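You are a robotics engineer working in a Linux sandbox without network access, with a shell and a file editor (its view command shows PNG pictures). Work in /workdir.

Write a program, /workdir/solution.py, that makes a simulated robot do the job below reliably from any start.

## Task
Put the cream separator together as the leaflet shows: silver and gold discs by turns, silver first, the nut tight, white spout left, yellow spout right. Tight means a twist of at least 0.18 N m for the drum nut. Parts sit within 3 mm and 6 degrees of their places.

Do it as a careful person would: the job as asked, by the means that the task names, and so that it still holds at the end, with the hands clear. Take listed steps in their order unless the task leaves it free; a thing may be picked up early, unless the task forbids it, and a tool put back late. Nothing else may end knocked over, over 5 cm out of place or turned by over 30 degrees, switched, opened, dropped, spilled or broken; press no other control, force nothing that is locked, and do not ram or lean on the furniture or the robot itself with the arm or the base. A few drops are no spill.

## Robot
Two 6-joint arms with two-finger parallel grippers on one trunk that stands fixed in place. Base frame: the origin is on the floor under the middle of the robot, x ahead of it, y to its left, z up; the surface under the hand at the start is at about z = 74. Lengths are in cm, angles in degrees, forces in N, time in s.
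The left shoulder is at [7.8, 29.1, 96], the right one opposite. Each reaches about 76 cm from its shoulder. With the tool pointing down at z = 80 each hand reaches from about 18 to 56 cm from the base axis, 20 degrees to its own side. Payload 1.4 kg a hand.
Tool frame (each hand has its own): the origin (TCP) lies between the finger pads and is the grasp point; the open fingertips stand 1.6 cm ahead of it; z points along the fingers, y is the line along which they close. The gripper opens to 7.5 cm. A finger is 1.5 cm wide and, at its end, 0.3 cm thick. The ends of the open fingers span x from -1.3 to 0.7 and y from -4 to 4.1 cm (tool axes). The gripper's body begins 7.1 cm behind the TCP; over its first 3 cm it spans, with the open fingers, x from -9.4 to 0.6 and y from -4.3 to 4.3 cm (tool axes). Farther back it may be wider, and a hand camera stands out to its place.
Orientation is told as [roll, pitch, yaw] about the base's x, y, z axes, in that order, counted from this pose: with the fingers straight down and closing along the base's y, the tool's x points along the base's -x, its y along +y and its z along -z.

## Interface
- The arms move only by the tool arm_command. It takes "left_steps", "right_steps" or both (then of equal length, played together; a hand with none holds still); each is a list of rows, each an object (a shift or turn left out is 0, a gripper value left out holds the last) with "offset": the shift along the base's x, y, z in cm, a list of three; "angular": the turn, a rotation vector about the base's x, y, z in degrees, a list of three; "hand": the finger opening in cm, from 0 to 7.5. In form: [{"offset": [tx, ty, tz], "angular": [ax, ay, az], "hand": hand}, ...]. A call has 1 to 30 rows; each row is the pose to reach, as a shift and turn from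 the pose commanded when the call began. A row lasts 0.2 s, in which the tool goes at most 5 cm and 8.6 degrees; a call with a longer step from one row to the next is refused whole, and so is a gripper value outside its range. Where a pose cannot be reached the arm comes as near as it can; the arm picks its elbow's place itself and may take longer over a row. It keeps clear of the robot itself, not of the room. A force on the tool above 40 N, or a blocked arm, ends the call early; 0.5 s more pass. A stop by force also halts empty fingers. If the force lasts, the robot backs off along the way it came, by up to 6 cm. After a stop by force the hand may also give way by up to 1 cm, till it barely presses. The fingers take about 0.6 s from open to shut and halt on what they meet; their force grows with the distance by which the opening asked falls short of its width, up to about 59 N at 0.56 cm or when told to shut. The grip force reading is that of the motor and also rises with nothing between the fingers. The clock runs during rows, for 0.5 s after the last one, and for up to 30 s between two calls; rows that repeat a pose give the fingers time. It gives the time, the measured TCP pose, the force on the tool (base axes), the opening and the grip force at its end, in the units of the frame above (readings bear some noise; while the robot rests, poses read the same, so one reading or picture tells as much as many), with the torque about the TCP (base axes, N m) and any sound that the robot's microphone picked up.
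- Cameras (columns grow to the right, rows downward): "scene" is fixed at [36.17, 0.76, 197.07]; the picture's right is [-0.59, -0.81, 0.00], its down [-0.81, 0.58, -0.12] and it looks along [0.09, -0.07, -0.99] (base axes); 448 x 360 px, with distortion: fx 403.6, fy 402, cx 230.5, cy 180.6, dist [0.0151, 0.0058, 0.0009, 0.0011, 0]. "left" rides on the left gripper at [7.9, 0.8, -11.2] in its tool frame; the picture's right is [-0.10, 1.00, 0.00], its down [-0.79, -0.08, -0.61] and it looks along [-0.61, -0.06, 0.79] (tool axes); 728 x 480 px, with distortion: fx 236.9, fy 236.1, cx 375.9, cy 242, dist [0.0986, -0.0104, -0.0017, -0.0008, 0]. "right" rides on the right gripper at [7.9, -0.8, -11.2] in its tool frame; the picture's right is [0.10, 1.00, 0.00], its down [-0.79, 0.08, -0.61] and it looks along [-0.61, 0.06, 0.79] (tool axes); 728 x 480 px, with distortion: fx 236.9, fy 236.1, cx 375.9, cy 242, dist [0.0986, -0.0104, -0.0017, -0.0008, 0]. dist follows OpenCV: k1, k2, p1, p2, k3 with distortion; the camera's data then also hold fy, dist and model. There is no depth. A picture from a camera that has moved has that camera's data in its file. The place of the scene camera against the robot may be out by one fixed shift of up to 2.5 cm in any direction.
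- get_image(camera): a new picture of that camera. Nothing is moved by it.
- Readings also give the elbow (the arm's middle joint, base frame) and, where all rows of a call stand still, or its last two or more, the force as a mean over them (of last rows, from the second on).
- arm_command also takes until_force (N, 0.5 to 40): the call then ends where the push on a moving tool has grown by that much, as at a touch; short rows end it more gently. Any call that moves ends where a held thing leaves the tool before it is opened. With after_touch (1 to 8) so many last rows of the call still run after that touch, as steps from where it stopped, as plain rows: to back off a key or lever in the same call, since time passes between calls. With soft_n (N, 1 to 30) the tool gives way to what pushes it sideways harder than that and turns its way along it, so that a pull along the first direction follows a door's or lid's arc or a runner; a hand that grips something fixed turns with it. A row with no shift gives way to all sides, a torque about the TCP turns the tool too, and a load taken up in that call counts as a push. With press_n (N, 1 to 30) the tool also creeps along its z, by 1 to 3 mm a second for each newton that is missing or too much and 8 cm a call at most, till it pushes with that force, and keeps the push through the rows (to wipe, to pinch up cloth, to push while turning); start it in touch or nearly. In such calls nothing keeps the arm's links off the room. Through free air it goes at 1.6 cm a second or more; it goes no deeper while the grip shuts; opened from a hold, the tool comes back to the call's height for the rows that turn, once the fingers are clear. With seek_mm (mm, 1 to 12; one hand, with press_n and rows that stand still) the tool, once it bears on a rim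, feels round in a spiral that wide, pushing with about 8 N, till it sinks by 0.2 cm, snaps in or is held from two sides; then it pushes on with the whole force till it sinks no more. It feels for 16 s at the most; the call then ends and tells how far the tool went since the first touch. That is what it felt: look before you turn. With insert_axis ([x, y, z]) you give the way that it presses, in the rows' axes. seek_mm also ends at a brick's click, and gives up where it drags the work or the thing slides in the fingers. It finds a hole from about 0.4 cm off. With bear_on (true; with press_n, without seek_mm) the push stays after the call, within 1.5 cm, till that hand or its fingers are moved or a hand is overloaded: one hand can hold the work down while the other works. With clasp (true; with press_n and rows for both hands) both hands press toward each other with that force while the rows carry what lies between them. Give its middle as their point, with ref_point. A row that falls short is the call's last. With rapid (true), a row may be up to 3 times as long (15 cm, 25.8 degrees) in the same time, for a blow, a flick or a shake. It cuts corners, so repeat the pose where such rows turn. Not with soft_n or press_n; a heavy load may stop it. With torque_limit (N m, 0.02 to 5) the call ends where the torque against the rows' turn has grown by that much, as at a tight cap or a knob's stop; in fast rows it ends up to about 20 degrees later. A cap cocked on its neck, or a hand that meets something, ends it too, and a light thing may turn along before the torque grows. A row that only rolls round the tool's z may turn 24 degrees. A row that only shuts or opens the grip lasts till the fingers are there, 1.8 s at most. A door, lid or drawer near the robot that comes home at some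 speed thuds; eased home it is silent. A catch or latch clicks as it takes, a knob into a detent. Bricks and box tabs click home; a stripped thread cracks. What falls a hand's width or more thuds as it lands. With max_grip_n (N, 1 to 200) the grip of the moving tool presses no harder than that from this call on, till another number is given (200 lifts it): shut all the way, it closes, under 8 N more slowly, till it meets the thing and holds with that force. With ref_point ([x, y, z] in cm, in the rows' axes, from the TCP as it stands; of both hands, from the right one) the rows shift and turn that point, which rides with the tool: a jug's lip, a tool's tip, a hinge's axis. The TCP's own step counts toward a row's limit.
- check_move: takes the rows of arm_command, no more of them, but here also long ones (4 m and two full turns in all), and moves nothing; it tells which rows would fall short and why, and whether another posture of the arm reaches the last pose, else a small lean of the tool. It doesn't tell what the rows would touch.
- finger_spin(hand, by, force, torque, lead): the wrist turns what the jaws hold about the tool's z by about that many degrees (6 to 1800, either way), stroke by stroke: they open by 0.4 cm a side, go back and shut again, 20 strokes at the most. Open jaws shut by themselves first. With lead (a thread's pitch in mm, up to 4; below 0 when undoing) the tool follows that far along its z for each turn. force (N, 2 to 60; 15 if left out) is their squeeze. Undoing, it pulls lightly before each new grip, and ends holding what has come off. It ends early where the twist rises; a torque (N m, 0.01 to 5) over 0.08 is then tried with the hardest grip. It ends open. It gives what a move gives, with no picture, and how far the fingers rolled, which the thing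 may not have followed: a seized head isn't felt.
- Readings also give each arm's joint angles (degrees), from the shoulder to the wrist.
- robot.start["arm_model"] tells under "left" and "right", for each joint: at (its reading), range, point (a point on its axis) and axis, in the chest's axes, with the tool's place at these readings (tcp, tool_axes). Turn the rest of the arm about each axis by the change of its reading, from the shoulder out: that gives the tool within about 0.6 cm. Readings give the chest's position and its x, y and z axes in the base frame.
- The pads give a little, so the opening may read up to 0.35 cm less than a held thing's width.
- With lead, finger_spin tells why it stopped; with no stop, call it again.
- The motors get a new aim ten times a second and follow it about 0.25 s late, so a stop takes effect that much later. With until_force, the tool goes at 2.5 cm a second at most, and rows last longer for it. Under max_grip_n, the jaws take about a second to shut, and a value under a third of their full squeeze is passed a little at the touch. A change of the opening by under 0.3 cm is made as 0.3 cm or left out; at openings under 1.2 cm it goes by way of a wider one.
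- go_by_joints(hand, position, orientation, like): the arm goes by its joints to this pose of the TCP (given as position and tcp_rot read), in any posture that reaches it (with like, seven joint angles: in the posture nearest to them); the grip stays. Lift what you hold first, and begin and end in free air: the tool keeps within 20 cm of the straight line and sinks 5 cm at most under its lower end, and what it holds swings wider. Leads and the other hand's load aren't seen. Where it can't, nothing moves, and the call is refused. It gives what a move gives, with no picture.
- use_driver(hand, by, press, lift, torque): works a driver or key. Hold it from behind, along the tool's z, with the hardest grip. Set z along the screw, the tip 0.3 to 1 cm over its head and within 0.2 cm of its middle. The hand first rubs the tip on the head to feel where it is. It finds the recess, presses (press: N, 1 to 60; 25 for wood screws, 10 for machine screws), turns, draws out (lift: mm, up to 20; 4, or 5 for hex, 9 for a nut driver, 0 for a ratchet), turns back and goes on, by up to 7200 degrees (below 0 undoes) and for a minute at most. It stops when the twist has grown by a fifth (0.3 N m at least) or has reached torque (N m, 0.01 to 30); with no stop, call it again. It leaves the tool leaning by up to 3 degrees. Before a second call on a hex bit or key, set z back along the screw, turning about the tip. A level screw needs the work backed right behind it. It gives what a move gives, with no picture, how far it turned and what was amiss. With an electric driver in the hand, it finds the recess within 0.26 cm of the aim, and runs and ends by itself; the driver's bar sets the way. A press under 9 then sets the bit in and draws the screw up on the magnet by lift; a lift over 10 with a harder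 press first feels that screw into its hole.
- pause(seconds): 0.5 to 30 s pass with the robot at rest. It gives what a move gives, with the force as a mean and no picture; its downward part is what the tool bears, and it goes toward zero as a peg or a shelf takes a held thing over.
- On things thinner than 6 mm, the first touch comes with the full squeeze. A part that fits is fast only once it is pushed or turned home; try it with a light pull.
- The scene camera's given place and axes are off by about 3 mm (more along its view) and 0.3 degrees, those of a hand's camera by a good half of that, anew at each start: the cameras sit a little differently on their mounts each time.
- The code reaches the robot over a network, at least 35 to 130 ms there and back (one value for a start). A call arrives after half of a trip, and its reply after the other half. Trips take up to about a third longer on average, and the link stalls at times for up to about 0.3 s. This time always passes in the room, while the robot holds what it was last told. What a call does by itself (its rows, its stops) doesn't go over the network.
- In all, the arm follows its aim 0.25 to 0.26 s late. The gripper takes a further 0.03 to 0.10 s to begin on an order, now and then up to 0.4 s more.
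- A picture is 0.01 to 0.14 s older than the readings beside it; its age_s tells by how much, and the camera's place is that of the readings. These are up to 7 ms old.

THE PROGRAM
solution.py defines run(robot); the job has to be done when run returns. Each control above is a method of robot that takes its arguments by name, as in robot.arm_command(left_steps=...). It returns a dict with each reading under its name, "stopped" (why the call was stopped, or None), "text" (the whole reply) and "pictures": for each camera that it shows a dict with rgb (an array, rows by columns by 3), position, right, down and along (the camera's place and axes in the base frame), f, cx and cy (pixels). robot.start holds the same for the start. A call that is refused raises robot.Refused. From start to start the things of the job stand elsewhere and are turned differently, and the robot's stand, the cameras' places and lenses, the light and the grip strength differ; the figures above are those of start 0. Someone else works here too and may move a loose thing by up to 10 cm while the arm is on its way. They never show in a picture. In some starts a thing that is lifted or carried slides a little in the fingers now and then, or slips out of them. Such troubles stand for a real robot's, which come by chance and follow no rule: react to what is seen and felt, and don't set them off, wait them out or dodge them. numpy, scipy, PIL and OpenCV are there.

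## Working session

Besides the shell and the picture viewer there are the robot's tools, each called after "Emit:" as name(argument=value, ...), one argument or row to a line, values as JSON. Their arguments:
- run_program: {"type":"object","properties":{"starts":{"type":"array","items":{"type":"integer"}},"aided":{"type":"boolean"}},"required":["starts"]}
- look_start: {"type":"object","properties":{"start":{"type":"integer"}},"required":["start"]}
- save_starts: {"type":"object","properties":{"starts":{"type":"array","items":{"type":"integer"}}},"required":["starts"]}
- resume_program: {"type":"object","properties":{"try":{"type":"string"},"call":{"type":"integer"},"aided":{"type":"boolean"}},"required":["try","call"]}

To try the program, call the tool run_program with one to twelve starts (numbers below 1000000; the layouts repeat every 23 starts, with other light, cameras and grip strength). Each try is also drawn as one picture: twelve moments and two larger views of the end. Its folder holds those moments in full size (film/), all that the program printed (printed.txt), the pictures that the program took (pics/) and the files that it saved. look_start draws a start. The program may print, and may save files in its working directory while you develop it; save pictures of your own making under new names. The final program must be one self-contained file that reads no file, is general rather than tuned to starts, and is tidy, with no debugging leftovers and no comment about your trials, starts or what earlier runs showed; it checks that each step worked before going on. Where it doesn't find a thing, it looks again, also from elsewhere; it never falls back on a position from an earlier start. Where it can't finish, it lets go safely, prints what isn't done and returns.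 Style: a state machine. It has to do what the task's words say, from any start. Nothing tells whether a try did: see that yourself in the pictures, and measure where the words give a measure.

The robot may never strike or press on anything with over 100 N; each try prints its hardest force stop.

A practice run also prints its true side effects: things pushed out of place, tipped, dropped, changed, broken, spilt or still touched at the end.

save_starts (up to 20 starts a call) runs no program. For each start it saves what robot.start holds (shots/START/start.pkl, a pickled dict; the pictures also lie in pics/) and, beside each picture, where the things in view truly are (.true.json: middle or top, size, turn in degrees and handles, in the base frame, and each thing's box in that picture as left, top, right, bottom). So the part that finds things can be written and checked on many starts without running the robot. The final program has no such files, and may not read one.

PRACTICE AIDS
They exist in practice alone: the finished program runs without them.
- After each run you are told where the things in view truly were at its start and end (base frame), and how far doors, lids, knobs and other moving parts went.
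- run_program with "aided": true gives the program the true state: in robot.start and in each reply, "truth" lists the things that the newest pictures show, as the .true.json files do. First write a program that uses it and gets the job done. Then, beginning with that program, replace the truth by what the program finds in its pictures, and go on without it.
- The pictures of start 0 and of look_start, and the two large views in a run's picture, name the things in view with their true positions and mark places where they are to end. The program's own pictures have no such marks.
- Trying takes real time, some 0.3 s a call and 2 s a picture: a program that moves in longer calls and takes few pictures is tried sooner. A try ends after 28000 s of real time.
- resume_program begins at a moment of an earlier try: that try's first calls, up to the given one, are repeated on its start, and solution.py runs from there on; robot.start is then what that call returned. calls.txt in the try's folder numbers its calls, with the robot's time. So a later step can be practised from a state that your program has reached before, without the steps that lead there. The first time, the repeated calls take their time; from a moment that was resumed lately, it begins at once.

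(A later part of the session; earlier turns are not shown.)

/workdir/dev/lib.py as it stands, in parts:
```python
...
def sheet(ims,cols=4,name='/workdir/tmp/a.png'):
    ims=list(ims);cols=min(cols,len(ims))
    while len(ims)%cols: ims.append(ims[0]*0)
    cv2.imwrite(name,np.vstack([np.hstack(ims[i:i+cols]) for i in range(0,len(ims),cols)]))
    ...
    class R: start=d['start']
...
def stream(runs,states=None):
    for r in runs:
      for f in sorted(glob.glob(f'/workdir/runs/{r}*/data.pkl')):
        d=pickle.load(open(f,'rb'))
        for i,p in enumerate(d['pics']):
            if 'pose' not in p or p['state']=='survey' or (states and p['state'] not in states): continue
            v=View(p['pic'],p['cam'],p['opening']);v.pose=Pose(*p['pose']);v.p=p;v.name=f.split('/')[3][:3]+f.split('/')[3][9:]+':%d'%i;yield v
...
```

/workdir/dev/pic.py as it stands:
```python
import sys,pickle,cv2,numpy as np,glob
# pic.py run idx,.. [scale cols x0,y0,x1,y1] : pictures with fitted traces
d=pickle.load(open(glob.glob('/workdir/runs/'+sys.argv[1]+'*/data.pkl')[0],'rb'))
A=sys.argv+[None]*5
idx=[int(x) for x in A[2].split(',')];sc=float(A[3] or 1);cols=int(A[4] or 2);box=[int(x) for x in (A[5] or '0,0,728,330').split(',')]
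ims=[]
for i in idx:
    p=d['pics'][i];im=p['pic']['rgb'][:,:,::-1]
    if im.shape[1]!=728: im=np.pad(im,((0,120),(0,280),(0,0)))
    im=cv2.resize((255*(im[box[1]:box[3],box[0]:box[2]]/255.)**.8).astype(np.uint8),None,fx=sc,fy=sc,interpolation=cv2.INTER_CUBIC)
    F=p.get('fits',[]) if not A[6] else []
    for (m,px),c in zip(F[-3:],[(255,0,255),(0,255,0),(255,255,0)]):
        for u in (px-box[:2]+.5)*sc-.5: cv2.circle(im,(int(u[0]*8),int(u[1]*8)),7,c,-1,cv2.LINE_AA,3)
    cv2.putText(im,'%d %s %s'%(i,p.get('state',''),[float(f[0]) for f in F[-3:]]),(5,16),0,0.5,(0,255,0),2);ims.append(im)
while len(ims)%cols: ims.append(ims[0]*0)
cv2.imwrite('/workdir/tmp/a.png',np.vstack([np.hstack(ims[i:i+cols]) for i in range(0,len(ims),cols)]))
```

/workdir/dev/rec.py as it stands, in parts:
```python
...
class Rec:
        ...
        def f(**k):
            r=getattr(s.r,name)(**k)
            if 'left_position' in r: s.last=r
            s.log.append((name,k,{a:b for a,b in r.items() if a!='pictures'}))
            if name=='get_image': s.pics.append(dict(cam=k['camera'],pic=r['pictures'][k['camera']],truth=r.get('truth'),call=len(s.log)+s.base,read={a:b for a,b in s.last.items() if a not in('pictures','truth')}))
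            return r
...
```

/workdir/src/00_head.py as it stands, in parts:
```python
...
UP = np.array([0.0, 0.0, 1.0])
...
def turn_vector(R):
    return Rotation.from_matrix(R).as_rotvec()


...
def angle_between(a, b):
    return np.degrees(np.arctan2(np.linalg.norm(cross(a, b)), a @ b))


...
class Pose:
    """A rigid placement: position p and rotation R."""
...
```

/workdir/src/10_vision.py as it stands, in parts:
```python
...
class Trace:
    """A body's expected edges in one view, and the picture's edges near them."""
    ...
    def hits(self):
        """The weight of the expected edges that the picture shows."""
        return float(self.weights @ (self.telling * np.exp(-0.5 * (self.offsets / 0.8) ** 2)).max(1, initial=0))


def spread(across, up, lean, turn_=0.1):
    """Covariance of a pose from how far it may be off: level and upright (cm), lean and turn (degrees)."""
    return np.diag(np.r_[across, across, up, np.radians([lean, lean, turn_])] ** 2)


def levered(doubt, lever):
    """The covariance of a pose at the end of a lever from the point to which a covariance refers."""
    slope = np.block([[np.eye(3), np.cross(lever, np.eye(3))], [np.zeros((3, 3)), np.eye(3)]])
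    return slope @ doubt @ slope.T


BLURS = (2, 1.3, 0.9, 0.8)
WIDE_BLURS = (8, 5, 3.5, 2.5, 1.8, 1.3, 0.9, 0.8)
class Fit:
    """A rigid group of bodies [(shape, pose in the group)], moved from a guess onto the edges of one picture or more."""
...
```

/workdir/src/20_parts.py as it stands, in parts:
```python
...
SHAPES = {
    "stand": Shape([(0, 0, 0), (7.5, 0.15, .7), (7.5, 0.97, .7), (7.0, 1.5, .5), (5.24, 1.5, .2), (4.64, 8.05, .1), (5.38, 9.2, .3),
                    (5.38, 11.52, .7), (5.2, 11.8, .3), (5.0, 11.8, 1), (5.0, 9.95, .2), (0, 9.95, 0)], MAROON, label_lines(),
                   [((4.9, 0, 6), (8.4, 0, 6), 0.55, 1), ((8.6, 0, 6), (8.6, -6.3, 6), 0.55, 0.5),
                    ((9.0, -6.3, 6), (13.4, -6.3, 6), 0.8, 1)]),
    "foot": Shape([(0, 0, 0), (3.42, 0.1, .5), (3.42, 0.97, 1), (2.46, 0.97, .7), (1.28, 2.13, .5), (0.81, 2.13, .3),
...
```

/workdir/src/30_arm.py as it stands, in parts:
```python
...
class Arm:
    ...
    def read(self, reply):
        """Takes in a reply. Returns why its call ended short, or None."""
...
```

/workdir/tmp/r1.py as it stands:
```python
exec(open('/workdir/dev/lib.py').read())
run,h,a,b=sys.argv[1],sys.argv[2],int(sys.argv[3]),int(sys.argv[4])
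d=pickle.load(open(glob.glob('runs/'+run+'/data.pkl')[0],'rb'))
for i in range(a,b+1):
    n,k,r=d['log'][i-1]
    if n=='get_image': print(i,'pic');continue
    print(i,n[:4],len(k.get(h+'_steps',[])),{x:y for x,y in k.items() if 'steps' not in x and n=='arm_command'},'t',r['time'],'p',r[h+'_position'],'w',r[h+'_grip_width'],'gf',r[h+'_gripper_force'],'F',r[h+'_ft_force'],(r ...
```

```bash
cd /workdir; cat runs/042_start36/printed.txt | cut -c1-300; awk '$1>=780' runs/042_start36/log.txt | cut -c1-200 | head -120
```

```text
stand at [38.34 -8.97 73.96] -1.97 goal [37.5 -9. ] strokes 6
tight 17 strokes, free 0.03, twist 0.41, h 18.20
line_up: the bowl doesn't show in the hand
line_up: the bowl doesn't show in the hand
try_again: the bowl doesn't show in the hand
carry: the right arm was stopped on its way: stopped in row 6 (right hand): the held thing left the tool; the commanded pose is now the measured one
refound bowl [ 71.96 -52.93  74.45] [ 0.12 -0.01  0.99] from [ 67.69 -48.1   84.2 ]
choose: the bowl can't be gripped where it was seen
refound bowl [ 71.68 -53.    74.67] [0.13 0.01 0.99] from [ 71.89 -52.87  74.55]
choose: the bowl can't be gripped where it was seen
refound bowl [ 71.77 -53.13  74.63] [0.13 0.01 0.99] from [ 71.89 -52.92  74.54]
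choose: the bowl can't be gripped where it was seen
refound bowl [ 71.83 -52.9   74.62] [0.13 0.01 0.99] from [ 71.89 -52.97  74.57]
choose: the bowl can't be gripped where it was seen
Not done: bowl, plug
calls 983 pics 212 cpu 223
780   at grip [ 0.07  0.01 -0.17] None
781   width 0.39
784   in hand [-0.06  0.04 -0.07] [ 0.65  0.39 -1.03] m 0.59 w 444 o 0.39
784 STATE carry 15 pic 155
785 STATE line_up 15 pic 155
786   in hand [0.02 0.01 0.  ] [-0.16  0.2  -0.16] m 0.59 w 445 o 0.39
786   stack [ 0.03 -0.2  -0.11] lean 0.1 m 0.59 w 356 [0.03 0.03 0.04]
786   lined [-0.12  0.16 -0.1 ] lean 0.71
788 STATE lower 15 pic 156
789   low 19.47 [ 0.16  0.14 19.46] [2.1 1.5 0. ]
790   low 18.43 [ 0.05  0.08 18.27] [0.9 2.1 0.2]
791   low 17.40 [ 0.01  0.06 17.29] [ 1.3  1.6 -0.2]
792   in hand [ 0.21 -0.01 -0.04] [0.3  2.86 0.31] m 0.63 w 408 o 0.39
792   stack [-0.01 -0.1   0.12] lean 0.2 m 0.59 w 341 [0.03 0.02 0.03]
792   lined [-0.12  0.08 -0.35] lean 3.41
796   in hand [0.01 0.   0.  ] [0.03 0.02 0.05] m 0.63 w 410 o 0.39
796   stack [0.06 0.1  0.09] lean 0.3 m 0.58 w 363 [0.03 0.02 0.03]
796   lined [ 0.05 -0.2  -0.06] lean 0.51
800   low 16.87 [ 0.11  0.1  16.92] [1.1 0.8 0.1]
801   low 16.44 [ 0.19  0.13 16.61] [ 0.7 -0.3 -0.3]
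802   low 16.02 [ 0.14  0.06 16.1 ] [ 0.6  0.4 -0.7]
802   felt 0.20
802 STATE centre 15 pic 158
803   in hand [-0.01 -0.   -0.  ] [-0.09 -0.13 -0.03] m 0.64 w 403 o 0.39
803   stack [ 0.01 -0.03  0.09] lean 0.1 m 0.62 w 325 [0.03 0.02 0.02]
803 lowered yellow [0.16 0.06 0.21] proud 0.26 lean 0.5 [ 0.6  0.4 -0.7]
805   in hand [ 0.04  0.01 -0.01] [ 0.1   0.29 -0.03] m 0.62 w 399 o 0.39
805   stack [0.04 0.   0.02] lean 0.2 m 0.63 w 316 [0.03 0.02 0.02]
805 lowered yellow [0.05 0.01 0.03] proud 0.09 lean 0.6 [-1.9 -1.9 -1.3]
805 STATE let_go 15 pic 160
808 STATE check 16 pic 160
809   stack [0.09 0.09 0.12] lean 0.3 m 0.65 w 240 [0.03 0.02 0.05]
809 placed yellow [ 0.1   0.06 -0.05] lean 1.1 off 0.8 m 0.60 w 425
811   stack [ 0.08 -0.03  0.18] lean 0.2 m 0.56 w 143 [0.07 0.04 0.07]
811 placed yellow [ 0.19  0.05 -0.18] lean 1.2 off 0.7 m 0.62 w 296
811 STATE choose 16 pic 162
811 STATE pick 16 pic 162
811 pick chamber right [ 71.37 -38.59  74.43] tilt 60.00 
814   seen chamber [-0.09  0.22 -0.01] m 0.68 lean 8.5
818   seen chamber [-0.04 -0.3   0.2 ] m 0.73 lean 7.6
819   at grip [ 0.11  0.19 -0.03] None
820   width 0.53
823   in hand [-0.05 -0.15  0.35] [-0.03 -0.83 -0.08] m 0.64 w 104 o 0.53
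823 STATE carry 16 pic 165
825 STATE line_up 16 pic 165
826   in hand [ 0.02 -0.02 -0.01] [-0.19 -0.08 -0.18] m 0.68 w 104 o 0.52
826   stack [-0.05 -0.01  0.12] lean 0.3 m 0.44 w 257 [0.04 0.04 0.02]
826   lined [-0.26 -0.01 -0.5 ] lean 1.04
827 STATE lower 16 pic 166
828   low 20.96 [-0.09 -0.02 20.85] [-0.2 -0.1 -0.4]
829   low 20.61 [-0.09 -0.06 20.47] [-0.4 -0.1  0.5]
830   low 20.27 [-0.03  0.06 20.09] [-0.3 -0.6  0. ]
831   low 19.92 [ 0.02 -0.02 19.91] [0.6 0.4 0. ]
831   felt 0.11
831 STATE centre 16 pic 166
832   in hand [ 0.01 -0.04 -0.02] [-0.27 -0.1  -0.22] m 0.74 w 103 o 0.52
832   stack [0.02 0.05 0.11] lean 0.3 m 0.53 w 262 [0.05 0.04 0.02]
832 lowered chamber [-0.02 -0.    0.12] proud 0.17 lean 0.5 [0.6 0.4 0. ]
832 STATE let_go 16 pic 167
835 STATE check 17 pic 167
836   stack [-0.11  0.26  0.14] lean 0.3 m 0.53 w 173 [0.06 0.06 0.03]
836 placed chamber [ 0.14  0.17 -0.01] lean 0.4 off 0.0 m 0.64 w 298
836 STATE choose 17 pic 168
836 STATE pick 17 pic 168
836 pick float right [ 36.54 -27.64  74.82] tilt 30.00 
839   seen float [-0.1   0.1   0.04] m 0.70 lean 0.7
843   seen float [ 0.   -0.02  0.03] m 0.75 lean 0.5
844   at grip [ 0.03  0.15 -0.07] None
845   width 1.47
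848   in hand [-0.01  0.   -0.03] [-0.06 -0.57  0.02] m 0.54 w 92 o 1.47
848 STATE carry 17 pic 171
850 STATE line_up 17 pic 171
851   in hand [ 0.1   0.02 -0.12] [-0.23  1.28  0.13] m 0.70 w 92 o 1.47
851   stack [-0.06  0.02  0.01] lean 0.4 m 0.59 w 477 [0.05 0.05 0.02]
851   lined [-0.1   0.01  0.  ] lean 1.31
852 STATE lower 17 pic 172
853   low 23.45 [ 0.06 -0.04 23.42] [1.6 2.2 0.2]
854   low 22.30 [ 0.11 -0.1  22.26] [ 1.1  0.  -0.1]
855   in hand [-0.08 -0.    0.06] [ 0.05 -1.48 -0.01] m 0.76 w 92 o 1.47
855   stack [-0.14 -0.16 -0.  ] lean 0.5 m 0.63 w 505 [0.04 0.04 0.02]
855   lined [ 0.16  0.11 -0.04] lean 1.06
857   low 21.82 [-0.01  0.04 21.75] [1.5 1.  0. ]
858   low 21.37 [ 0.08  0.04 21.29] [0.4 1.  0.6]
859   low 20.92 [ 0.14  0.07 20.99] [1.  0.2 1. ]
859   felt 0.19
859 STATE centre 17 pic 173
860   in hand [ 0.06 -0.04 -0.04] [ 0.91  0.66 -0.57] m 0.66 w 73 o 1.47
860   stack [-0.2   0.    0.07] lean 0.4 m 0.62 w 507 [0.04 0.04 0.01]
860 lowered float [ 0.16 -0.02  0.12] proud 0.18 lean 1.3 [1.  0.2 1. ]
862   in hand [-0.02  0.01  0.02] [-0.21 -0.33  0.12] m 0.66 w 81 o 1.47
862   stack [-0.12  0.13  0.06] lean 0.4 m 0.62 w 506 [0.04 0.04 0.01]
862 lowered float [0.25 0.07 0.11] proud 0.12 lean 0.3 [0.6 0.3 1.9]
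864   in hand [-0.01  0.01  0.02] [-0.24 -0.02  0.14] m 0.67 w 71 o 1.47
864   stack [-0.2   0.13  0.06] lean 0.4 m 0.61 w 499 [0.04 0.04 0.01]
864 lowered float [0.12 0.02 0.1 ] proud 0.12 lean 0.3 [ 0.1  0.6 -0.2]
866   in hand [-0.01  0.02  0.04] [-0.48  0.04  0.27] m 0.70 w 67 o 1.47
866   stack [-0.15  0.03  0.03] lean 0.3 m 0.62 w 500 [0.04 0.04 0.01]
866 lowered float [-0.05  0.05  0.1 ] proud 0.13 lean 0.8 [ 1.1  0.4 -1.1]
866 STATE let_go 17 pic 177
869 STATE check 18 pic 177
870   stack [-0.03  0.04  0.01] lean 0.3 m 0.64 w 469 [0.05 0.06 0.02]
870 placed float [-0.01  0.09  0.22] lean 0.3 off 0.0 m 0.69 w 81
870 STATE choose 18 pic 178
870 STATE pick 18 pic 178
870 pick bowl right [ 63.52 -57.62  74.77] tilt 50.00 
874   seen bowl [-0.07  0.14 -0.08] m 0.62 lean 0.4
878   seen bowl [-0.04 -0.1  -0.01] m 0.57 lean 0.4
879   at grip [0.18 0.13 0.05] None
880   width 0.46
883   in hand [-0.18  0.3  -0.2 ] [-2.04 -0.4   1.52] m 0.55 w 180 o 0.46
883 STATE carry 18 pic 181
885 STATE line_up 18 pic 181
886 STATE recover 18 pic 182
886 STATE try_again 18 pic 182
888   in hand [-0.   -0.05  0.02] [ 0.2  -0.24 -0.35] m 0.48 w 182 o 0.46
888 STATE carry 18 pic 183
889 STATE line_up 18 pic 183
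890 STATE recover 18 pic 184
890 STATE try_again 18 pic 184
894 STATE recover 18 pic 185
```

```bash
cd /workdir; export OMP_NUM_THREADS=1 OPENBLAS_NUM_THREADS=1; awk '$1>=894' runs/042_start36/log.txt | cut -c1-200 | head -40; python3 tmp/r1.py 042_start36 right 879 925 | cut -c1-220; python3 dev/pic.py 042_start36 180,181,182,183,184,188 0.8 2 0,0,728,400
```

```text
894 STATE recover 18 pic 185
894 STATE put_aside 18 pic 185
894 STATE carry 18 pic 185
896 STATE line_up 18 pic 185
899 STATE lower 18 pic 185
900   low 3.17 [0.05 0.24 3.51] [ 0.  -0.4 -1.8]
901   low 2.74 [0.12 0.4  3.06] [ 0.1  0.6 -1.6]
902   low 2.31 [-0.01  0.39  2.43] [-0.6  0.6 -2. ]
903   low 1.88 [0.14 0.15 2.29] [-0.3  0.1 -0.6]
904   low 1.45 [0.01 0.18 1.72] [-0.3  0.3 -1.6]
905   low 1.02 [-0.04  0.33  1.01] [ 0.7  1.  -1.7]
906   low 0.59 [-0.03  0.2   0.77] [-2.1  2.3 -1.3]
907   low 0.16 [0.11 0.32 0.42] [ 0.1  0.6 -1.2]
908   low -0.27 [0.16 0.27 0.07] [-0.5  0.5 -1.6]
909   low -0.70 [ 0.48  0.13 -0.07] [-0.6  1.   1.4]
909   felt -0.07
909 STATE let_go 18 pic 185
912 STATE choose 18 pic 185
912 STATE pick 18 pic 185
912 pick bowl right [ 63.52 -57.62  74.77] tilt 45.00 
915   seen bowl [ 1.1  -0.24 -0.14] m 0.62 lean 0.1
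917   seen bowl [ 0.    0.23 -0.02] m 0.63 lean 0.1
918   at grip [0.19 0.09 0.  ] None
919   width 0.46
922   in hand [-0.37  0.08  0.45] [-2.17 -0.99 -2.25] m 0.53 w 204 o 0.46
922 STATE carry 18 pic 188
923 STATE recover 18 pic 188
925 STATE choose 18 pic 188
925 STATE search 18 pic 188
934 refound bowl [ 71.96 -52.93  74.45] [ 0.12 -0.01  0.99] from [ 67.69 -48.1   84.2 ]
938 STATE choose 18 pic 194
938 STATE recover 18 pic 194
940 STATE choose 18 pic 194
940 STATE search 18 pic 194
948 refound bowl [ 71.68 -53.    74.67] [0.13 0.01 0.99] from [ 71.89 -52.87  74.55]
952 STATE choose 18 pic 200
952 STATE recover 18 pic 200
954 STATE choose 18 pic 200
954 STATE search 18 pic 200
962 refound bowl [ 71.77 -53.13  74.63] [0.13 0.01 0.99] from [ 71.89 -52.92  74.54]
879 arm_ 4 {'until_force': 14} t 1518.0 p [59.84, -64.35, 81.85] w 3.07 gf 0.0 F [-3.7, 1.1, 0.8]  []
880 arm_ 2 {'max_grip_n': 200} t 1519.3 p [59.76, -64.35, 81.73] w 0.46 gf 52.1 F [-2.5, 1.3, 0.6]  []
881 arm_ 6 {} t 1521.2 p [59.81, -64.26, 84.74] w 0.46 gf 52.0 F [0.2, -0.9, -3.4]  []
882 arm_ 3 {} t 1522.6 p [59.78, -64.15, 84.91] w 0.46 gf 52.0 F [0.2, -0.3, -2.7]  []
883 pic
884 arm_ 30 {} t 1530.4 p [45.32, -19.48, 109.79] w 0.46 gf 52.4 F [0.3, -0.2, -1.3]  []
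885 arm_ 9 {} t 1533.0 p [41.88, -16.03, 105.35] w 0.46 gf 51.4 F [0.3, 0.0, -3.3]  []
886 pic
887 arm_ 6 {} t 1536.1 p [42.01, -15.94, 108.25] w 0.46 gf 51.5 F [-1.8, -1.3, -3.1]  []
888 pic
889 arm_ 7 {} t 1539.4 p [41.54, -16.17, 105.02] w 0.46 gf 51.7 F [-1.0, 0.7, -2.5]  []
890 pic
891 arm_ 1 {} t 1541.5 p [41.65, -15.99, 105.39] w 0.46 gf 52.5 F [-0.7, -0.6, -4.3]  []
892 arm_ 3 {} t 1542.8 p [41.65, -15.82, 105.69] w 0.46 gf 52.2 F [-2.0, -0.5, -2.0]  []
893 arm_ 6 {} t 1544.8 p [41.69, -15.74, 108.55] w 0.46 gf 52.1 F [-2.3, -1.7, -3.2]  []
894 pic
895 arm_ 30 {} t 1552.7 p [60.87, -62.9, 94.96] w 0.46 gf 51.8 F [-3.9, 0.4, -1.6]  []
896 arm_ 7 {} t 1554.9 p [59.72, -64.15, 85.5] w 0.46 gf 52.1 F [-2.7, 1.0, -2.1]  []
897 arm_ 2 {} t 1556.0 p [59.79, -64.33, 85.6] w 0.46 gf 51.9 F [0.1, 1.0, -1.0]  []
898 arm_ 2 {} t 1557.2 p [59.89, -64.37, 85.64] w 0.46 gf 52.4 F [-1.7, 1.6, -2.3]  []
899 arm_ 2 {} t 1558.3 p [59.91, -64.48, 85.77] w 0.46 gf 52.6 F [-1.3, 0.2, -1.9]  []
900 arm_ 2 {} t 1559.5 p [59.83, -64.42, 85.38] w 0.46 gf 52.2 F [0.0, -0.4, -1.8]  []
901 arm_ 2 {} t 1560.6 p [59.94, -64.28, 84.93] w 0.46 gf 51.7 F [0.1, 0.6, -1.6]  []
902 arm_ 2 {} t 1561.8 p [59.85, -64.31, 84.3] w 0.46 gf 51.9 F [-0.6, 0.6, -2.0]  []
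903 arm_ 2 {} t 1562.9 p [59.95, -64.53, 84.15] w 0.46 gf 52.5 F [-0.3, 0.1, -0.6]  []
904 arm_ 2 {} t 1564.1 p [59.82, -64.48, 83.6] w 0.46 gf 52.0 F [-0.3, 0.3, -1.6]  []
905 arm_ 2 {} t 1565.2 p [59.83, -64.38, 82.88] w 0.46 gf 52.3 F [0.7, 1.0, -1.7]  []
906 arm_ 1 {} t 1566.2 p [59.82, -64.49, 82.65] w 0.46 gf 52.0 F [-2.1, 2.3, -1.3]  []
907 arm_ 2 {} t 1567.4 p [59.95, -64.36, 82.3] w 0.46 gf 52.1 F [0.1, 0.6, -1.2]  []
908 arm_ 2 {} t 1568.6 p [60.0, -64.41, 81.95] w 0.46 gf 51.7 F [-0.5, 0.5, -1.6]  []
909 arm_ 2 {} t 1569.8 p [60.24, -64.51, 81.8] w 0.46 gf 51.6 F [-0.6, 1.0, 1.4]  []
910 arm_ 1 {} t 1570.7 p [60.6, -64.41, 82.23] w 0.46 gf 52.0 F [-2.8, 1.2, -2.1]  []
911 arm_ 2 {'max_grip_n': 200} t 1572.0 p [60.8, -64.43, 82.52] w 1.55 gf 0.0 F [0.9, 0.6, -0.2]  []
912 arm_ 8 {} t 1574.4 p [60.91, -64.28, 87.45] w 1.55 gf 0.1 F [-0.6, 1.0, -0.6]  []
913 arm_ 12 {} t 1579.6 p [59.19, -50.1, 86.17] w 1.55 gf 0.0 F [0.1, -0.8, 0.9]  []
914 arm_ 2 {'max_grip_n': 200} t 1581.0 p [59.17, -50.2, 86.14] w 2.95 gf 0.1 F [-2.0, 0.4, 1.0]  []
915 pic
916 arm_ 7 {} t 1583.6 p [62.64, -50.37, 83.91] w 2.95 gf 0.1 F [-3.0, 2.5, 0.5]  []
917 pic
918 arm_ 4 {'until_force': 14} t 1585.8 p [64.79, -49.98, 81.96] w 2.95 gf 0.0 F [-3.7, 1.9, -0.3]  []
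919 arm_ 2 {'max_grip_n': 200} t 1587.2 p [64.86, -50.1, 82.01] w 0.46 gf 52.7 F [-2.7, 0.8, 1.4]  []
920 arm_ 6 {} t 1589.2 p [65.01, -49.98, 85.05] w 0.46 gf 51.7 F [1.2, -0.8, -1.8]  []
921 arm_ 3 {} t 1590.6 p [65.25, -49.92, 85.79] w 0.46 gf 51.5 F [-1.8, 0.5, -1.7]  []
922 pic
923 arm_ 30 {} t 1594.1 p [66.28, -40.5, 91.23] w 0.0 gf 40.5 F [0.7, -0.6, 0.1] stopped in row 6 (right hand): the held thing left the tool; the comma []
924 arm_ 1 {} t 1595.0 p [66.28, -40.5, 91.22] w 0.0 gf 39.8 F [1.0, -0.1, -0.4]  []
925 arm_ 2 {'max_grip_n': 200} t 1596.4 p [66.3, -40.48, 91.23] w 1.5 gf 0.1 F [-2.1, 0.5, -0.6]  []
```

View /workdir/tmp/a.png

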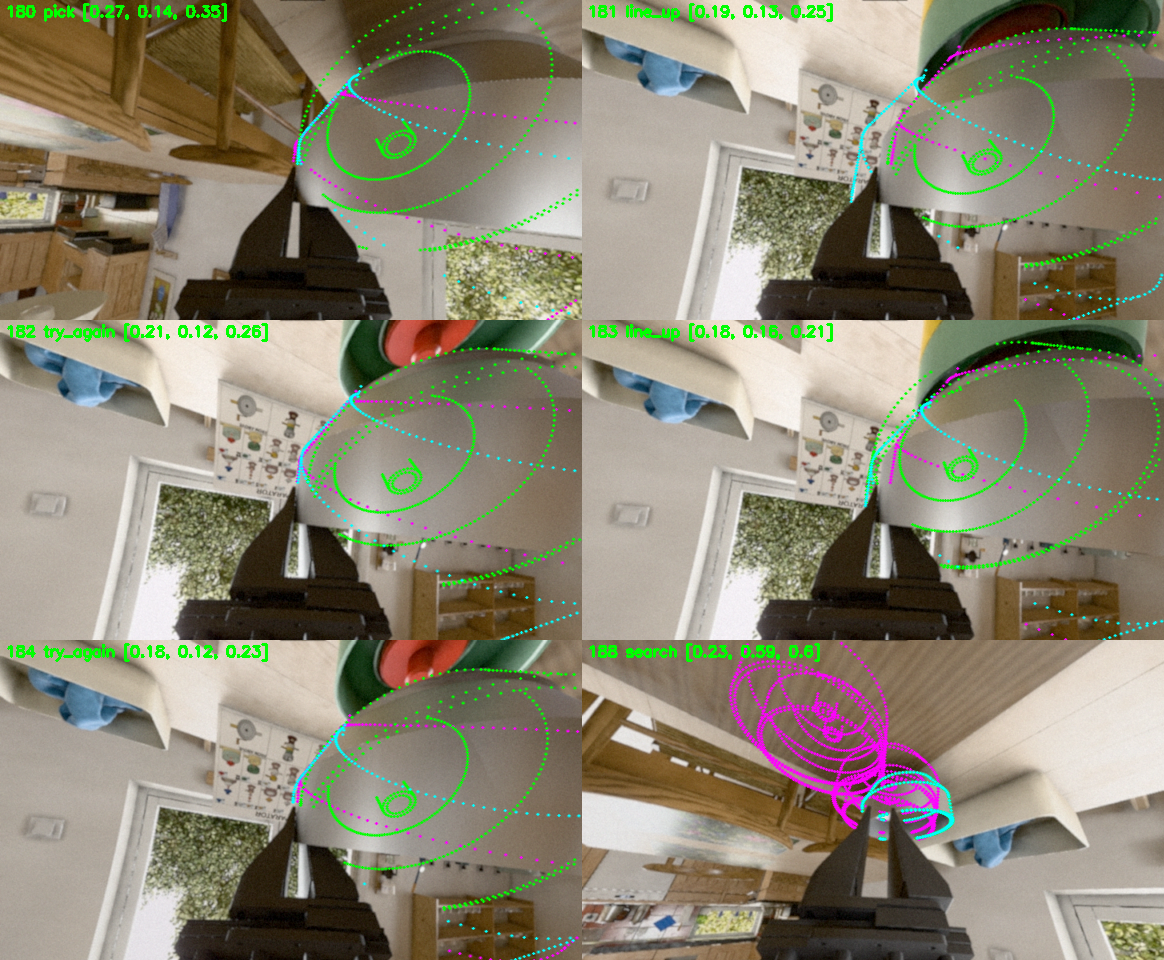

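```bash
cd /workdir; export OMP_NUM_THREADS=1 OPENBLAS_NUM_THREADS=1; cat runs/042_start38/printed.txt | cut -c1-200; grep -n "pick float" runs/042_start38/log.txt; awk '/pick float/{f=1} f' runs/042_start38/log.txt | cut -c1-160 | grep -v "  low " | head -70
```

```text
stand at [36.91 -9.65 74.04] -1.32 goal [37. -9.] strokes 4
tight 18 strokes, free 0.05, twist 0.38, h 18.20
centre: the float doesn't show in the hand
centre: the float doesn't show in the hand
centre: the float doesn't show in the hand
centre: the float doesn't show in the hand
centre: the float doesn't show in the hand
centre: the float doesn't show in the hand
centre: the float doesn't show in the hand
The cream separator is put together.
calls 1114 pics 231 cpu 288
617:746 pick float right [ 35.9  -24.5   74.95] tilt 50.00 
704:829 pick float right [ 35.9  -24.5   74.95] tilt 50.00 
747:877 pick float right [ 35.9  -24.5   74.95] tilt 50.00 
793:925 pick float right [ 35.9  -24.5   74.95] tilt 45.00 
834:969 pick float right [ 35.9  -24.5   74.95] tilt 45.00 
878:1010 pick float left [34.68 10.07 74.93] tilt 35.00 
746 pick float right [ 35.9  -24.5   74.95] tilt 50.00 
749   seen float [-0.06  0.1   0.18] m 0.81 lean 0.6
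752   seen float [-0.01  0.02  0.02] m 0.80 lean 0.6
753   at grip [-0.14  0.11 -0.06] None
754   width 1.50
757   in hand [ 0.15  0.03 -0.07] [-0.21 -0.24  0.1 ] m 0.59 w 90 o 1.50
757 STATE carry 17 pic 160
760 STATE line_up 17 pic 160
761   in hand [ 0.03 -0.02 -0.08] [ 0.07  0.24 -0.11] m 0.68 w 90 o 1.50
761   stack [-0.15 -0.02 -0.05] lean 0.8 m 0.71 w 460 [0.04 0.04 0.01]
761   lined [-0.36  0.07 -0.08] lean 0.84
764   in hand [ 0.   -0.   -0.01] [-0.   -0.13 -0.  ] m 0.68 w 90 o 1.50
764   stack [-0.3   0.01 -0.04] lean 0.9 m 0.69 w 468 [0.04 0.04 0.01]
764   lined [-0.09  0.13  0.06] lean 0.16
767 STATE lower 17 pic 162
770   in hand [ 0.   -0.   -0.01] [ 0.05  0.43 -0.05] m 0.83 w 59 o 1.50
770   stack [-0.51  0.   -0.07] lean 0.9 m 0.74 w 423 [0.03 0.03 0.01]
770   lined [-0.07  0.07 -0.22] lean 1.04
774   felt 0.04
774 STATE centre 17 pic 163
775 STATE recover 17 pic 164
775 STATE try_again 17 pic 164
779   in hand [-0.01  0.01  0.03] [ 0.02 -0.78 -0.04] m 0.63 w 90 o 1.50
779 STATE carry 17 pic 165
780 STATE line_up 17 pic 165
781   in hand [ 0.02 -0.01 -0.04] [-0.04  0.48  0.05] m 0.67 w 92 o 1.50
781   stack [-0.1   0.   -0.01] lean 0.8 m 0.70 w 462 [0.04 0.04 0.01]
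781   lined [-0.39  0.04 -0.03] lean 0.84
783   in hand [-0.01  0.    0.01] [-0.07 -0.18  0.08] m 0.68 w 92 o 1.50
783   stack [-0.33  0.1  -0.06] lean 0.9 m 0.70 w 470 [0.04 0.04 0.01]
783   lined [0.08 0.08 0.01] lean 0.27
786 STATE lower 17 pic 167
789   in hand [-0.   -0.   -0.01] [ 0.09  0.49 -0.1 ] m 0.83 w 65 o 1.50
789   stack [-0.45  0.15 -0.05] lean 0.7 m 0.76 w 415 [0.03 0.04 0.01]
789   lined [-0.04  0.04 -0.04] lean 0.97
793   felt 0.25
793 STATE centre 17 pic 168
794 STATE recover 17 pic 169
794 STATE try_again 17 pic 169
798   in hand [0.   0.   0.01] [-0.05 -0.86  0.05] m 0.62 w 92 o 1.50
798 STATE carry 17 pic 170
799 STATE line_up 17 pic 170
800   in hand [ 0.01 -0.   -0.01] [-0.    0.54  0.  ] m 0.67 w 92 o 1.50
800   stack [-0.15 -0.1  -0.05] lean 0.8 m 0.70 w 461 [0.04 0.04 0.01]
800   lined [-0.32  0.14  0.07] lean 0.51
802   in hand [ 0.    0.   -0.01] [ 0.02 -0.1  -0.04] m 0.67 w 92 o 1.50
802   stack [-0.31  0.15 -0.07] lean 0.8 m 0.70 w 467 [0.04 0.04 0.01]
802   lined [-0.12 -0.03 -0.14] lean 0.42
804 STATE lower 17 pic 172
807   in hand [-0.   -0.   -0.01] [ 0.01  0.47 -0.01] m 0.83 w 63 o 1.50
807   stack [-0.42  0.1  -0.07] lean 0.7 m 0.74 w 416 [0.03 0.03 0.01]
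807   lined [-0.01  0.06 -0.09] lean 1.00
811   felt 0.07
811 STATE centre 17 pic 173
812 STATE recover 17 pic 174
812 STATE put_aside 17 pic 174
814 STATE carry 17 pic 174
816 STATE line_up 17 pic 174
817 STATE lower 17 pic 174
826   felt 0.15
826 STATE let_go 17 pic 174
829 STATE choose 17 pic 174
829 STATE pick 17 pic 174
829 pick float right [ 35.9  -24.5   74.95] tilt 50.00 
832   seen float [0.26 0.84 0.15] m 0.80 lean 0.3
835   seen float [-0.15  0.02  0.04] m 0.79 lean 0.6
836   at grip [-0.26  0.11 -0.09] None
837   width 1.50
840   in hand [ 0.17  0.04 -0.05] [-0.33  0.06  0.24] m 0.63 w 90 o 1.49
840 STATE carry 17 pic 177
```

```bash
cd /workdir; export OMP_NUM_THREADS=1 OPENBLAS_NUM_THREADS=1; python3 dev/pic.py 042_start38 159,162,163,168 1 2 100,0,660,330 x
```

```text
(no output)
```

View /workdir/tmp/a.png

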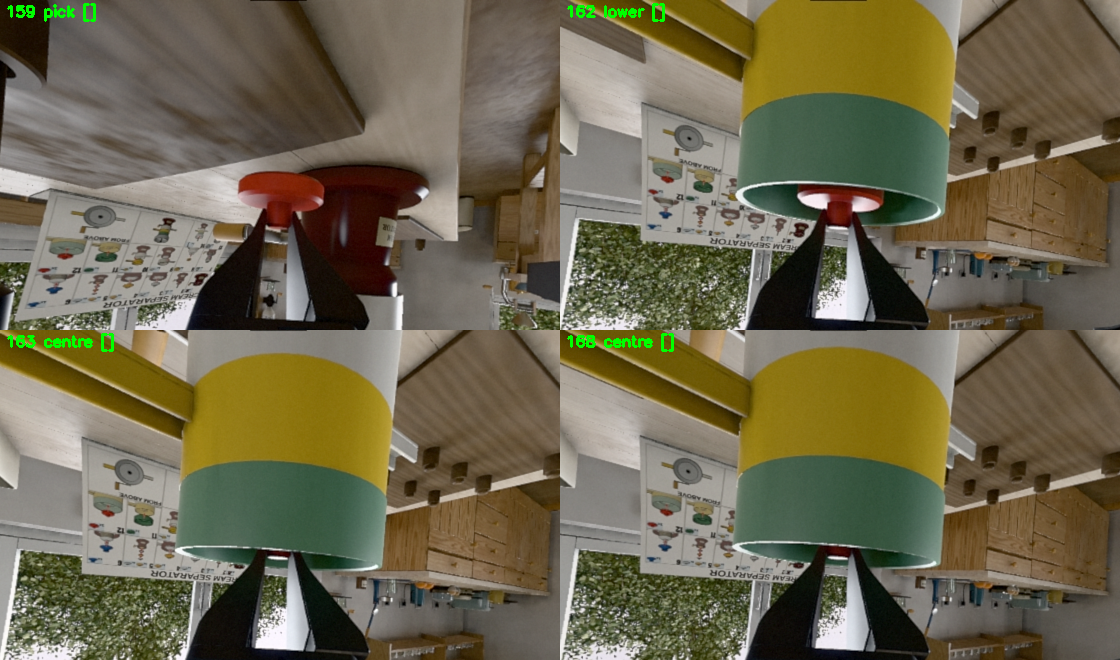

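```bash
cd /workdir; export OMP_NUM_THREADS=1 OPENBLAS_NUM_THREADS=1; cat > tmp/h1.py <<'E'
exec(open('/workdir/dev/lib.py').read())
for v in stream(['042_start36','042_start27','042_start38']):
    p=v.p
    if p['held'] and p['held'][0]=='bowl':
        F=[f[0] for f in p.get('fits',[])]
        print(v.name,p['state'],'tilt %.0f'%angle_between(-UP,p['tool'][1][:,2]),F[:5],F[5:])
E
python3 tmp/h1.py
```

```text
04236:180 pick tilt 49 [np.float64(0.55), np.float64(0.27), np.float64(0.32), np.float64(0.4), np.float64(0.34)] [np.float64(0.53), np.float64(0.16), np.float64(0.32), np.float64(0.14), np.float64(0.27), np.float64(0.14), np.float64(0.35)]
04236:181 line_up tilt 49 [np.float64(0.34), np.float64(0.18), np.float64(0.33), np.float64(0.24), np.float64(0.23)] [np.float64(0.38), np.float64(0.12), np.float64(0.19), np.float64(0.13), np.float64(0.19), np.float64(0.13), np.float64(0.25)]
04236:182 try_again tilt 49 [np.float64(0.48), np.float64(0.2), np.float64(0.32), np.float64(0.23), np.float64(0.21)] [np.float64(0.37), np.float64(0.15), np.float64(0.21), np.float64(0.12), np.float64(0.21), np.float64(0.12), np.float64(0.26)]
04236:183 line_up tilt 48 [np.float64(0.35), np.float64(0.19), np.float64(0.33), np.float64(0.25), np.float64(0.25)] [np.float64(0.4), np.float64(0.11), np.float64(0.2), np.float64(0.1), np.float64(0.18), np.float64(0.16), np.float64(0.21)]
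04236:184 try_again tilt 47 [np.float64(0.33), np.float64(0.21), np.float64(0.34), np.float64(0.25), np.float64(0.24)] [np.float64(0.41), np.float64(0.18), np.float64(0.26), np.float64(0.1), np.float64(0.18), np.float64(0.12), np.float64(0.23)]
04236:187 pick tilt 45 [np.float64(0.53), np.float64(0.11), np.float64(0.36), np.float64(0.32), np.float64(0.33)] [np.float64(0.52), np.float64(0.11), np.float64(0.23), np.float64(0.11), np.float64(0.23), np.float64(0.09), np.float64(0.2)]
04227:168 pick tilt 39 [np.float64(0.77), np.float64(0.18), np.float64(0.48), np.float64(0.45), np.float64(0.23)] []
04227:169 line_up tilt 40 [np.float64(0.67), np.float64(0.35), np.float64(0.49), np.float64(0.58), np.float64(0.28)] [np.float64(0.73), np.float64(0.47), np.float64(0.75), np.float64(0.72)]
04227:170 line_up tilt 40 [np.float64(0.65), np.float64(0.34), np.float64(0.44), np.float64(0.58), np.float64(0.31)] [np.float64(0.75)]
04227:171 centre tilt 40 [np.float64(0.73), np.float64(0.34), np.float64(0.47), np.float64(0.58), np.float64(0.28)] [np.float64(0.82)]
04238:212 pick tilt 49 [np.float64(0.52), np.float64(0.3), np.float64(0.39), np.float64(0.57), np.float64(0.36)] [np.float64(0.58), np.float64(0.23), np.float64(0.27), np.float64(0.18), np.float64(0.33), np.float64(0.17), np.float64(0.46)]
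04238:213 line_up tilt 50 [np.float64(0.42), np.float64(0.16), np.float64(0.36), np.float64(0.3), np.float64(0.32)] [np.float64(0.6), np.float64(0.22), np.float64(0.31), np.float64(0.12), np.float64(0.34), np.float64(0.14), np.float64(0.29), np.float64(0.56), np.float64(0.18), np.float64(0.53), np.float64(0.51)]
04238:214 line_up tilt 50 [np.float64(0.58), np.float64(0.2), np.float64(0.44), np.float64(0.33), np.float64(0.34)] [np.float64(0.58), np.float64(0.19), np.float64(0.29), np.float64(0.14), np.float64(0.31), np.float64(0.18), np.float64(0.26), np.float64(0.36), np.float64(0.36), np.float64(0.4), np.float64(0.46), np.float64(0.53)]
04238:215 line_up tilt 50 [np.float64(0.57), np.float64(0.21), np.float64(0.44), np.float64(0.37), np.float64(0.37)] [np.float64(0.56), np.float64(0.21), np.float64(0.32), np.float64(0.12), np.float64(0.23), np.float64(0.16), np.float64(0.27), np.float64(0.55)]
04238:216 centre tilt 49 [np.float64(0.61), np.float64(0.2), np.float64(0.45), np.float64(0.32), np.float64(0.28)] [np.float64(0.69)]
04238:217 centre tilt 50 [np.float64(0.6), np.float64(0.19), np.float64(0.45), np.float64(0.29), np.float64(0.28)] [np.float64(0.6), np.float64(0.24), np.float64(0.3), np.float64(0.14), np.float64(0.27), np.float64(0.18), np.float64(0.31), np.float64(0.67)]
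04238:218 centre tilt 50 [np.float64(0.6), np.float64(0.19), np.float64(0.46), np.float64(0.32), np.float64(0.35)] [np.float64(0.6), np.float64(0.24), np.float64(0.31), np.float64(0.15), np.float64(0.27), np.float64(0.15), np.float64(0.23), np.float64(0.68)]
04238:219 centre tilt 50 [np.float64(0.58), np.float64(0.19), np.float64(0.45), np.float64(0.29), np.float64(0.32)] [np.float64(0.58), np.float64(0.24), np.float64(0.29), np.float64(0.12), np.float64(0.25), np.float64(0.2), np.float64(0.31), np.float64(0.77)]
```

```bash
cd /workdir; export OMP_NUM_THREADS=1 OPENBLAS_NUM_THREADS=1; python3 dev/pic.py 042_start36 181,184 1.3 1 250,0,728,330 x
```

```text
(no output)
```

View /workdir/tmp/a.png

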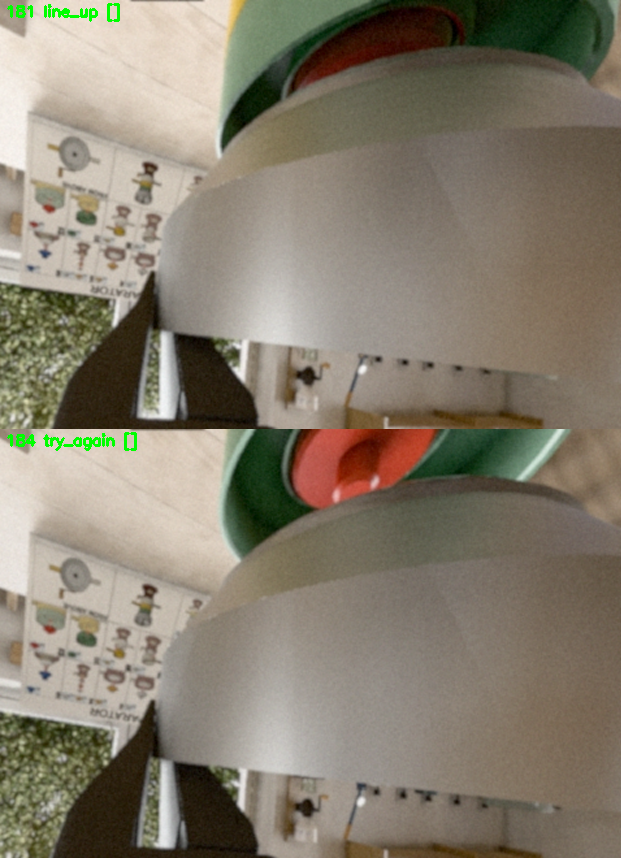

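```bash
cd /workdir; export OMP_NUM_THREADS=1 OPENBLAS_NUM_THREADS=1; cat > tmp/h2.py <<'E'
exec(open('/workdir/dev/lib.py').read())
ims=[]
for v in stream(['042_start36']):
    p=v.p
    if v.name.endswith((':181',':184')):
        tool=Pose(*p['tool']);P=tool*Pose(*p['held'][1:]);sh=SHAPES['bowl']
        hd=[(SHAPES[k],Pose(a,b)) for k,a,b in p['things']]
        for bl in ((),BLURS,WIDE_BLURS[3:]):
            d=levered(spread(0.12,0.3,4,4),P.p-tool(0.7*UP))
            if bl: f=Fit(v,[(sh,Pose())],P,d,hd,True,bl);Q=f.pose
            else: Q=P
            t=Trace(v,sh,Q,2.0,hd,True)
            hit=(t.telling*np.exp(-0.5*(t.offsets/0.8)**2)).max(1)
            print(v.name,len(bl),'m %.2f'%(t.hits()/(t.weights.sum()+5)),Q.p-P.p,np.degrees(turn_vector(Q.R@P.R.T)),[(int(i),round(float(t.weights[np.floor(t.places)==i].sum())),round(float(hit[np.floor(t.places)==i].mean()),2)) for i in np.unique(np.floor(t.places))])
            if bl!=BLURS:
                im=cv2.resize(v.rgb[:260,300:,::-1],None,fx=1.6,fy=1.6,interpolation=cv2.INTER_CUBIC)
                for u,h in zip((t.pixels-[300,0]+.5)*1.6-.5,hit): cv2.circle(im,(int(u[0]*8),int(u[1]*8)),7,(0,255,0) if h>.4 else (255,0,255),-1,cv2.LINE_AA,3)
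                ims.append(im)
sheet(ims,2)
E
python3 tmp/h2.py
```

```text
04236:181 0 m 0.44 [0. 0. 0.] [0. 0. 0.] [(5, 31, 0.37), (6, 31, 0.2), (7, 68, 0.54), (8, 50, 0.56)]
04236:181 4 m 0.34 [ 0.11 -0.05 -0.07] [-0.83 -0.23 -0.62] [(5, 31, 0.44), (6, 31, 0.23), (7, 19, 0.53)]
04236:181 5 m 0.34 [ 0.11 -0.03 -0.07] [-0.73 -0.17 -0.71] [(5, 31, 0.41), (6, 31, 0.22), (7, 19, 0.56)]
04236:184 0 m 0.49 [0. 0. 0.] [0. 0. 0.] [(5, 32, 0.39), (6, 31, 0.17), (7, 68, 0.63), (8, 51, 0.66)]
04236:184 4 m 0.33 [ 0.06 -0.   -0.05] [-0.29  0.21 -0.62] [(5, 31, 0.44), (6, 31, 0.17), (7, 19, 0.62)]
04236:184 5 m 0.33 [ 0.06 -0.   -0.06] [-0.36  0.23 -0.68] [(5, 31, 0.44), (6, 31, 0.17), (7, 19, 0.61)]
```

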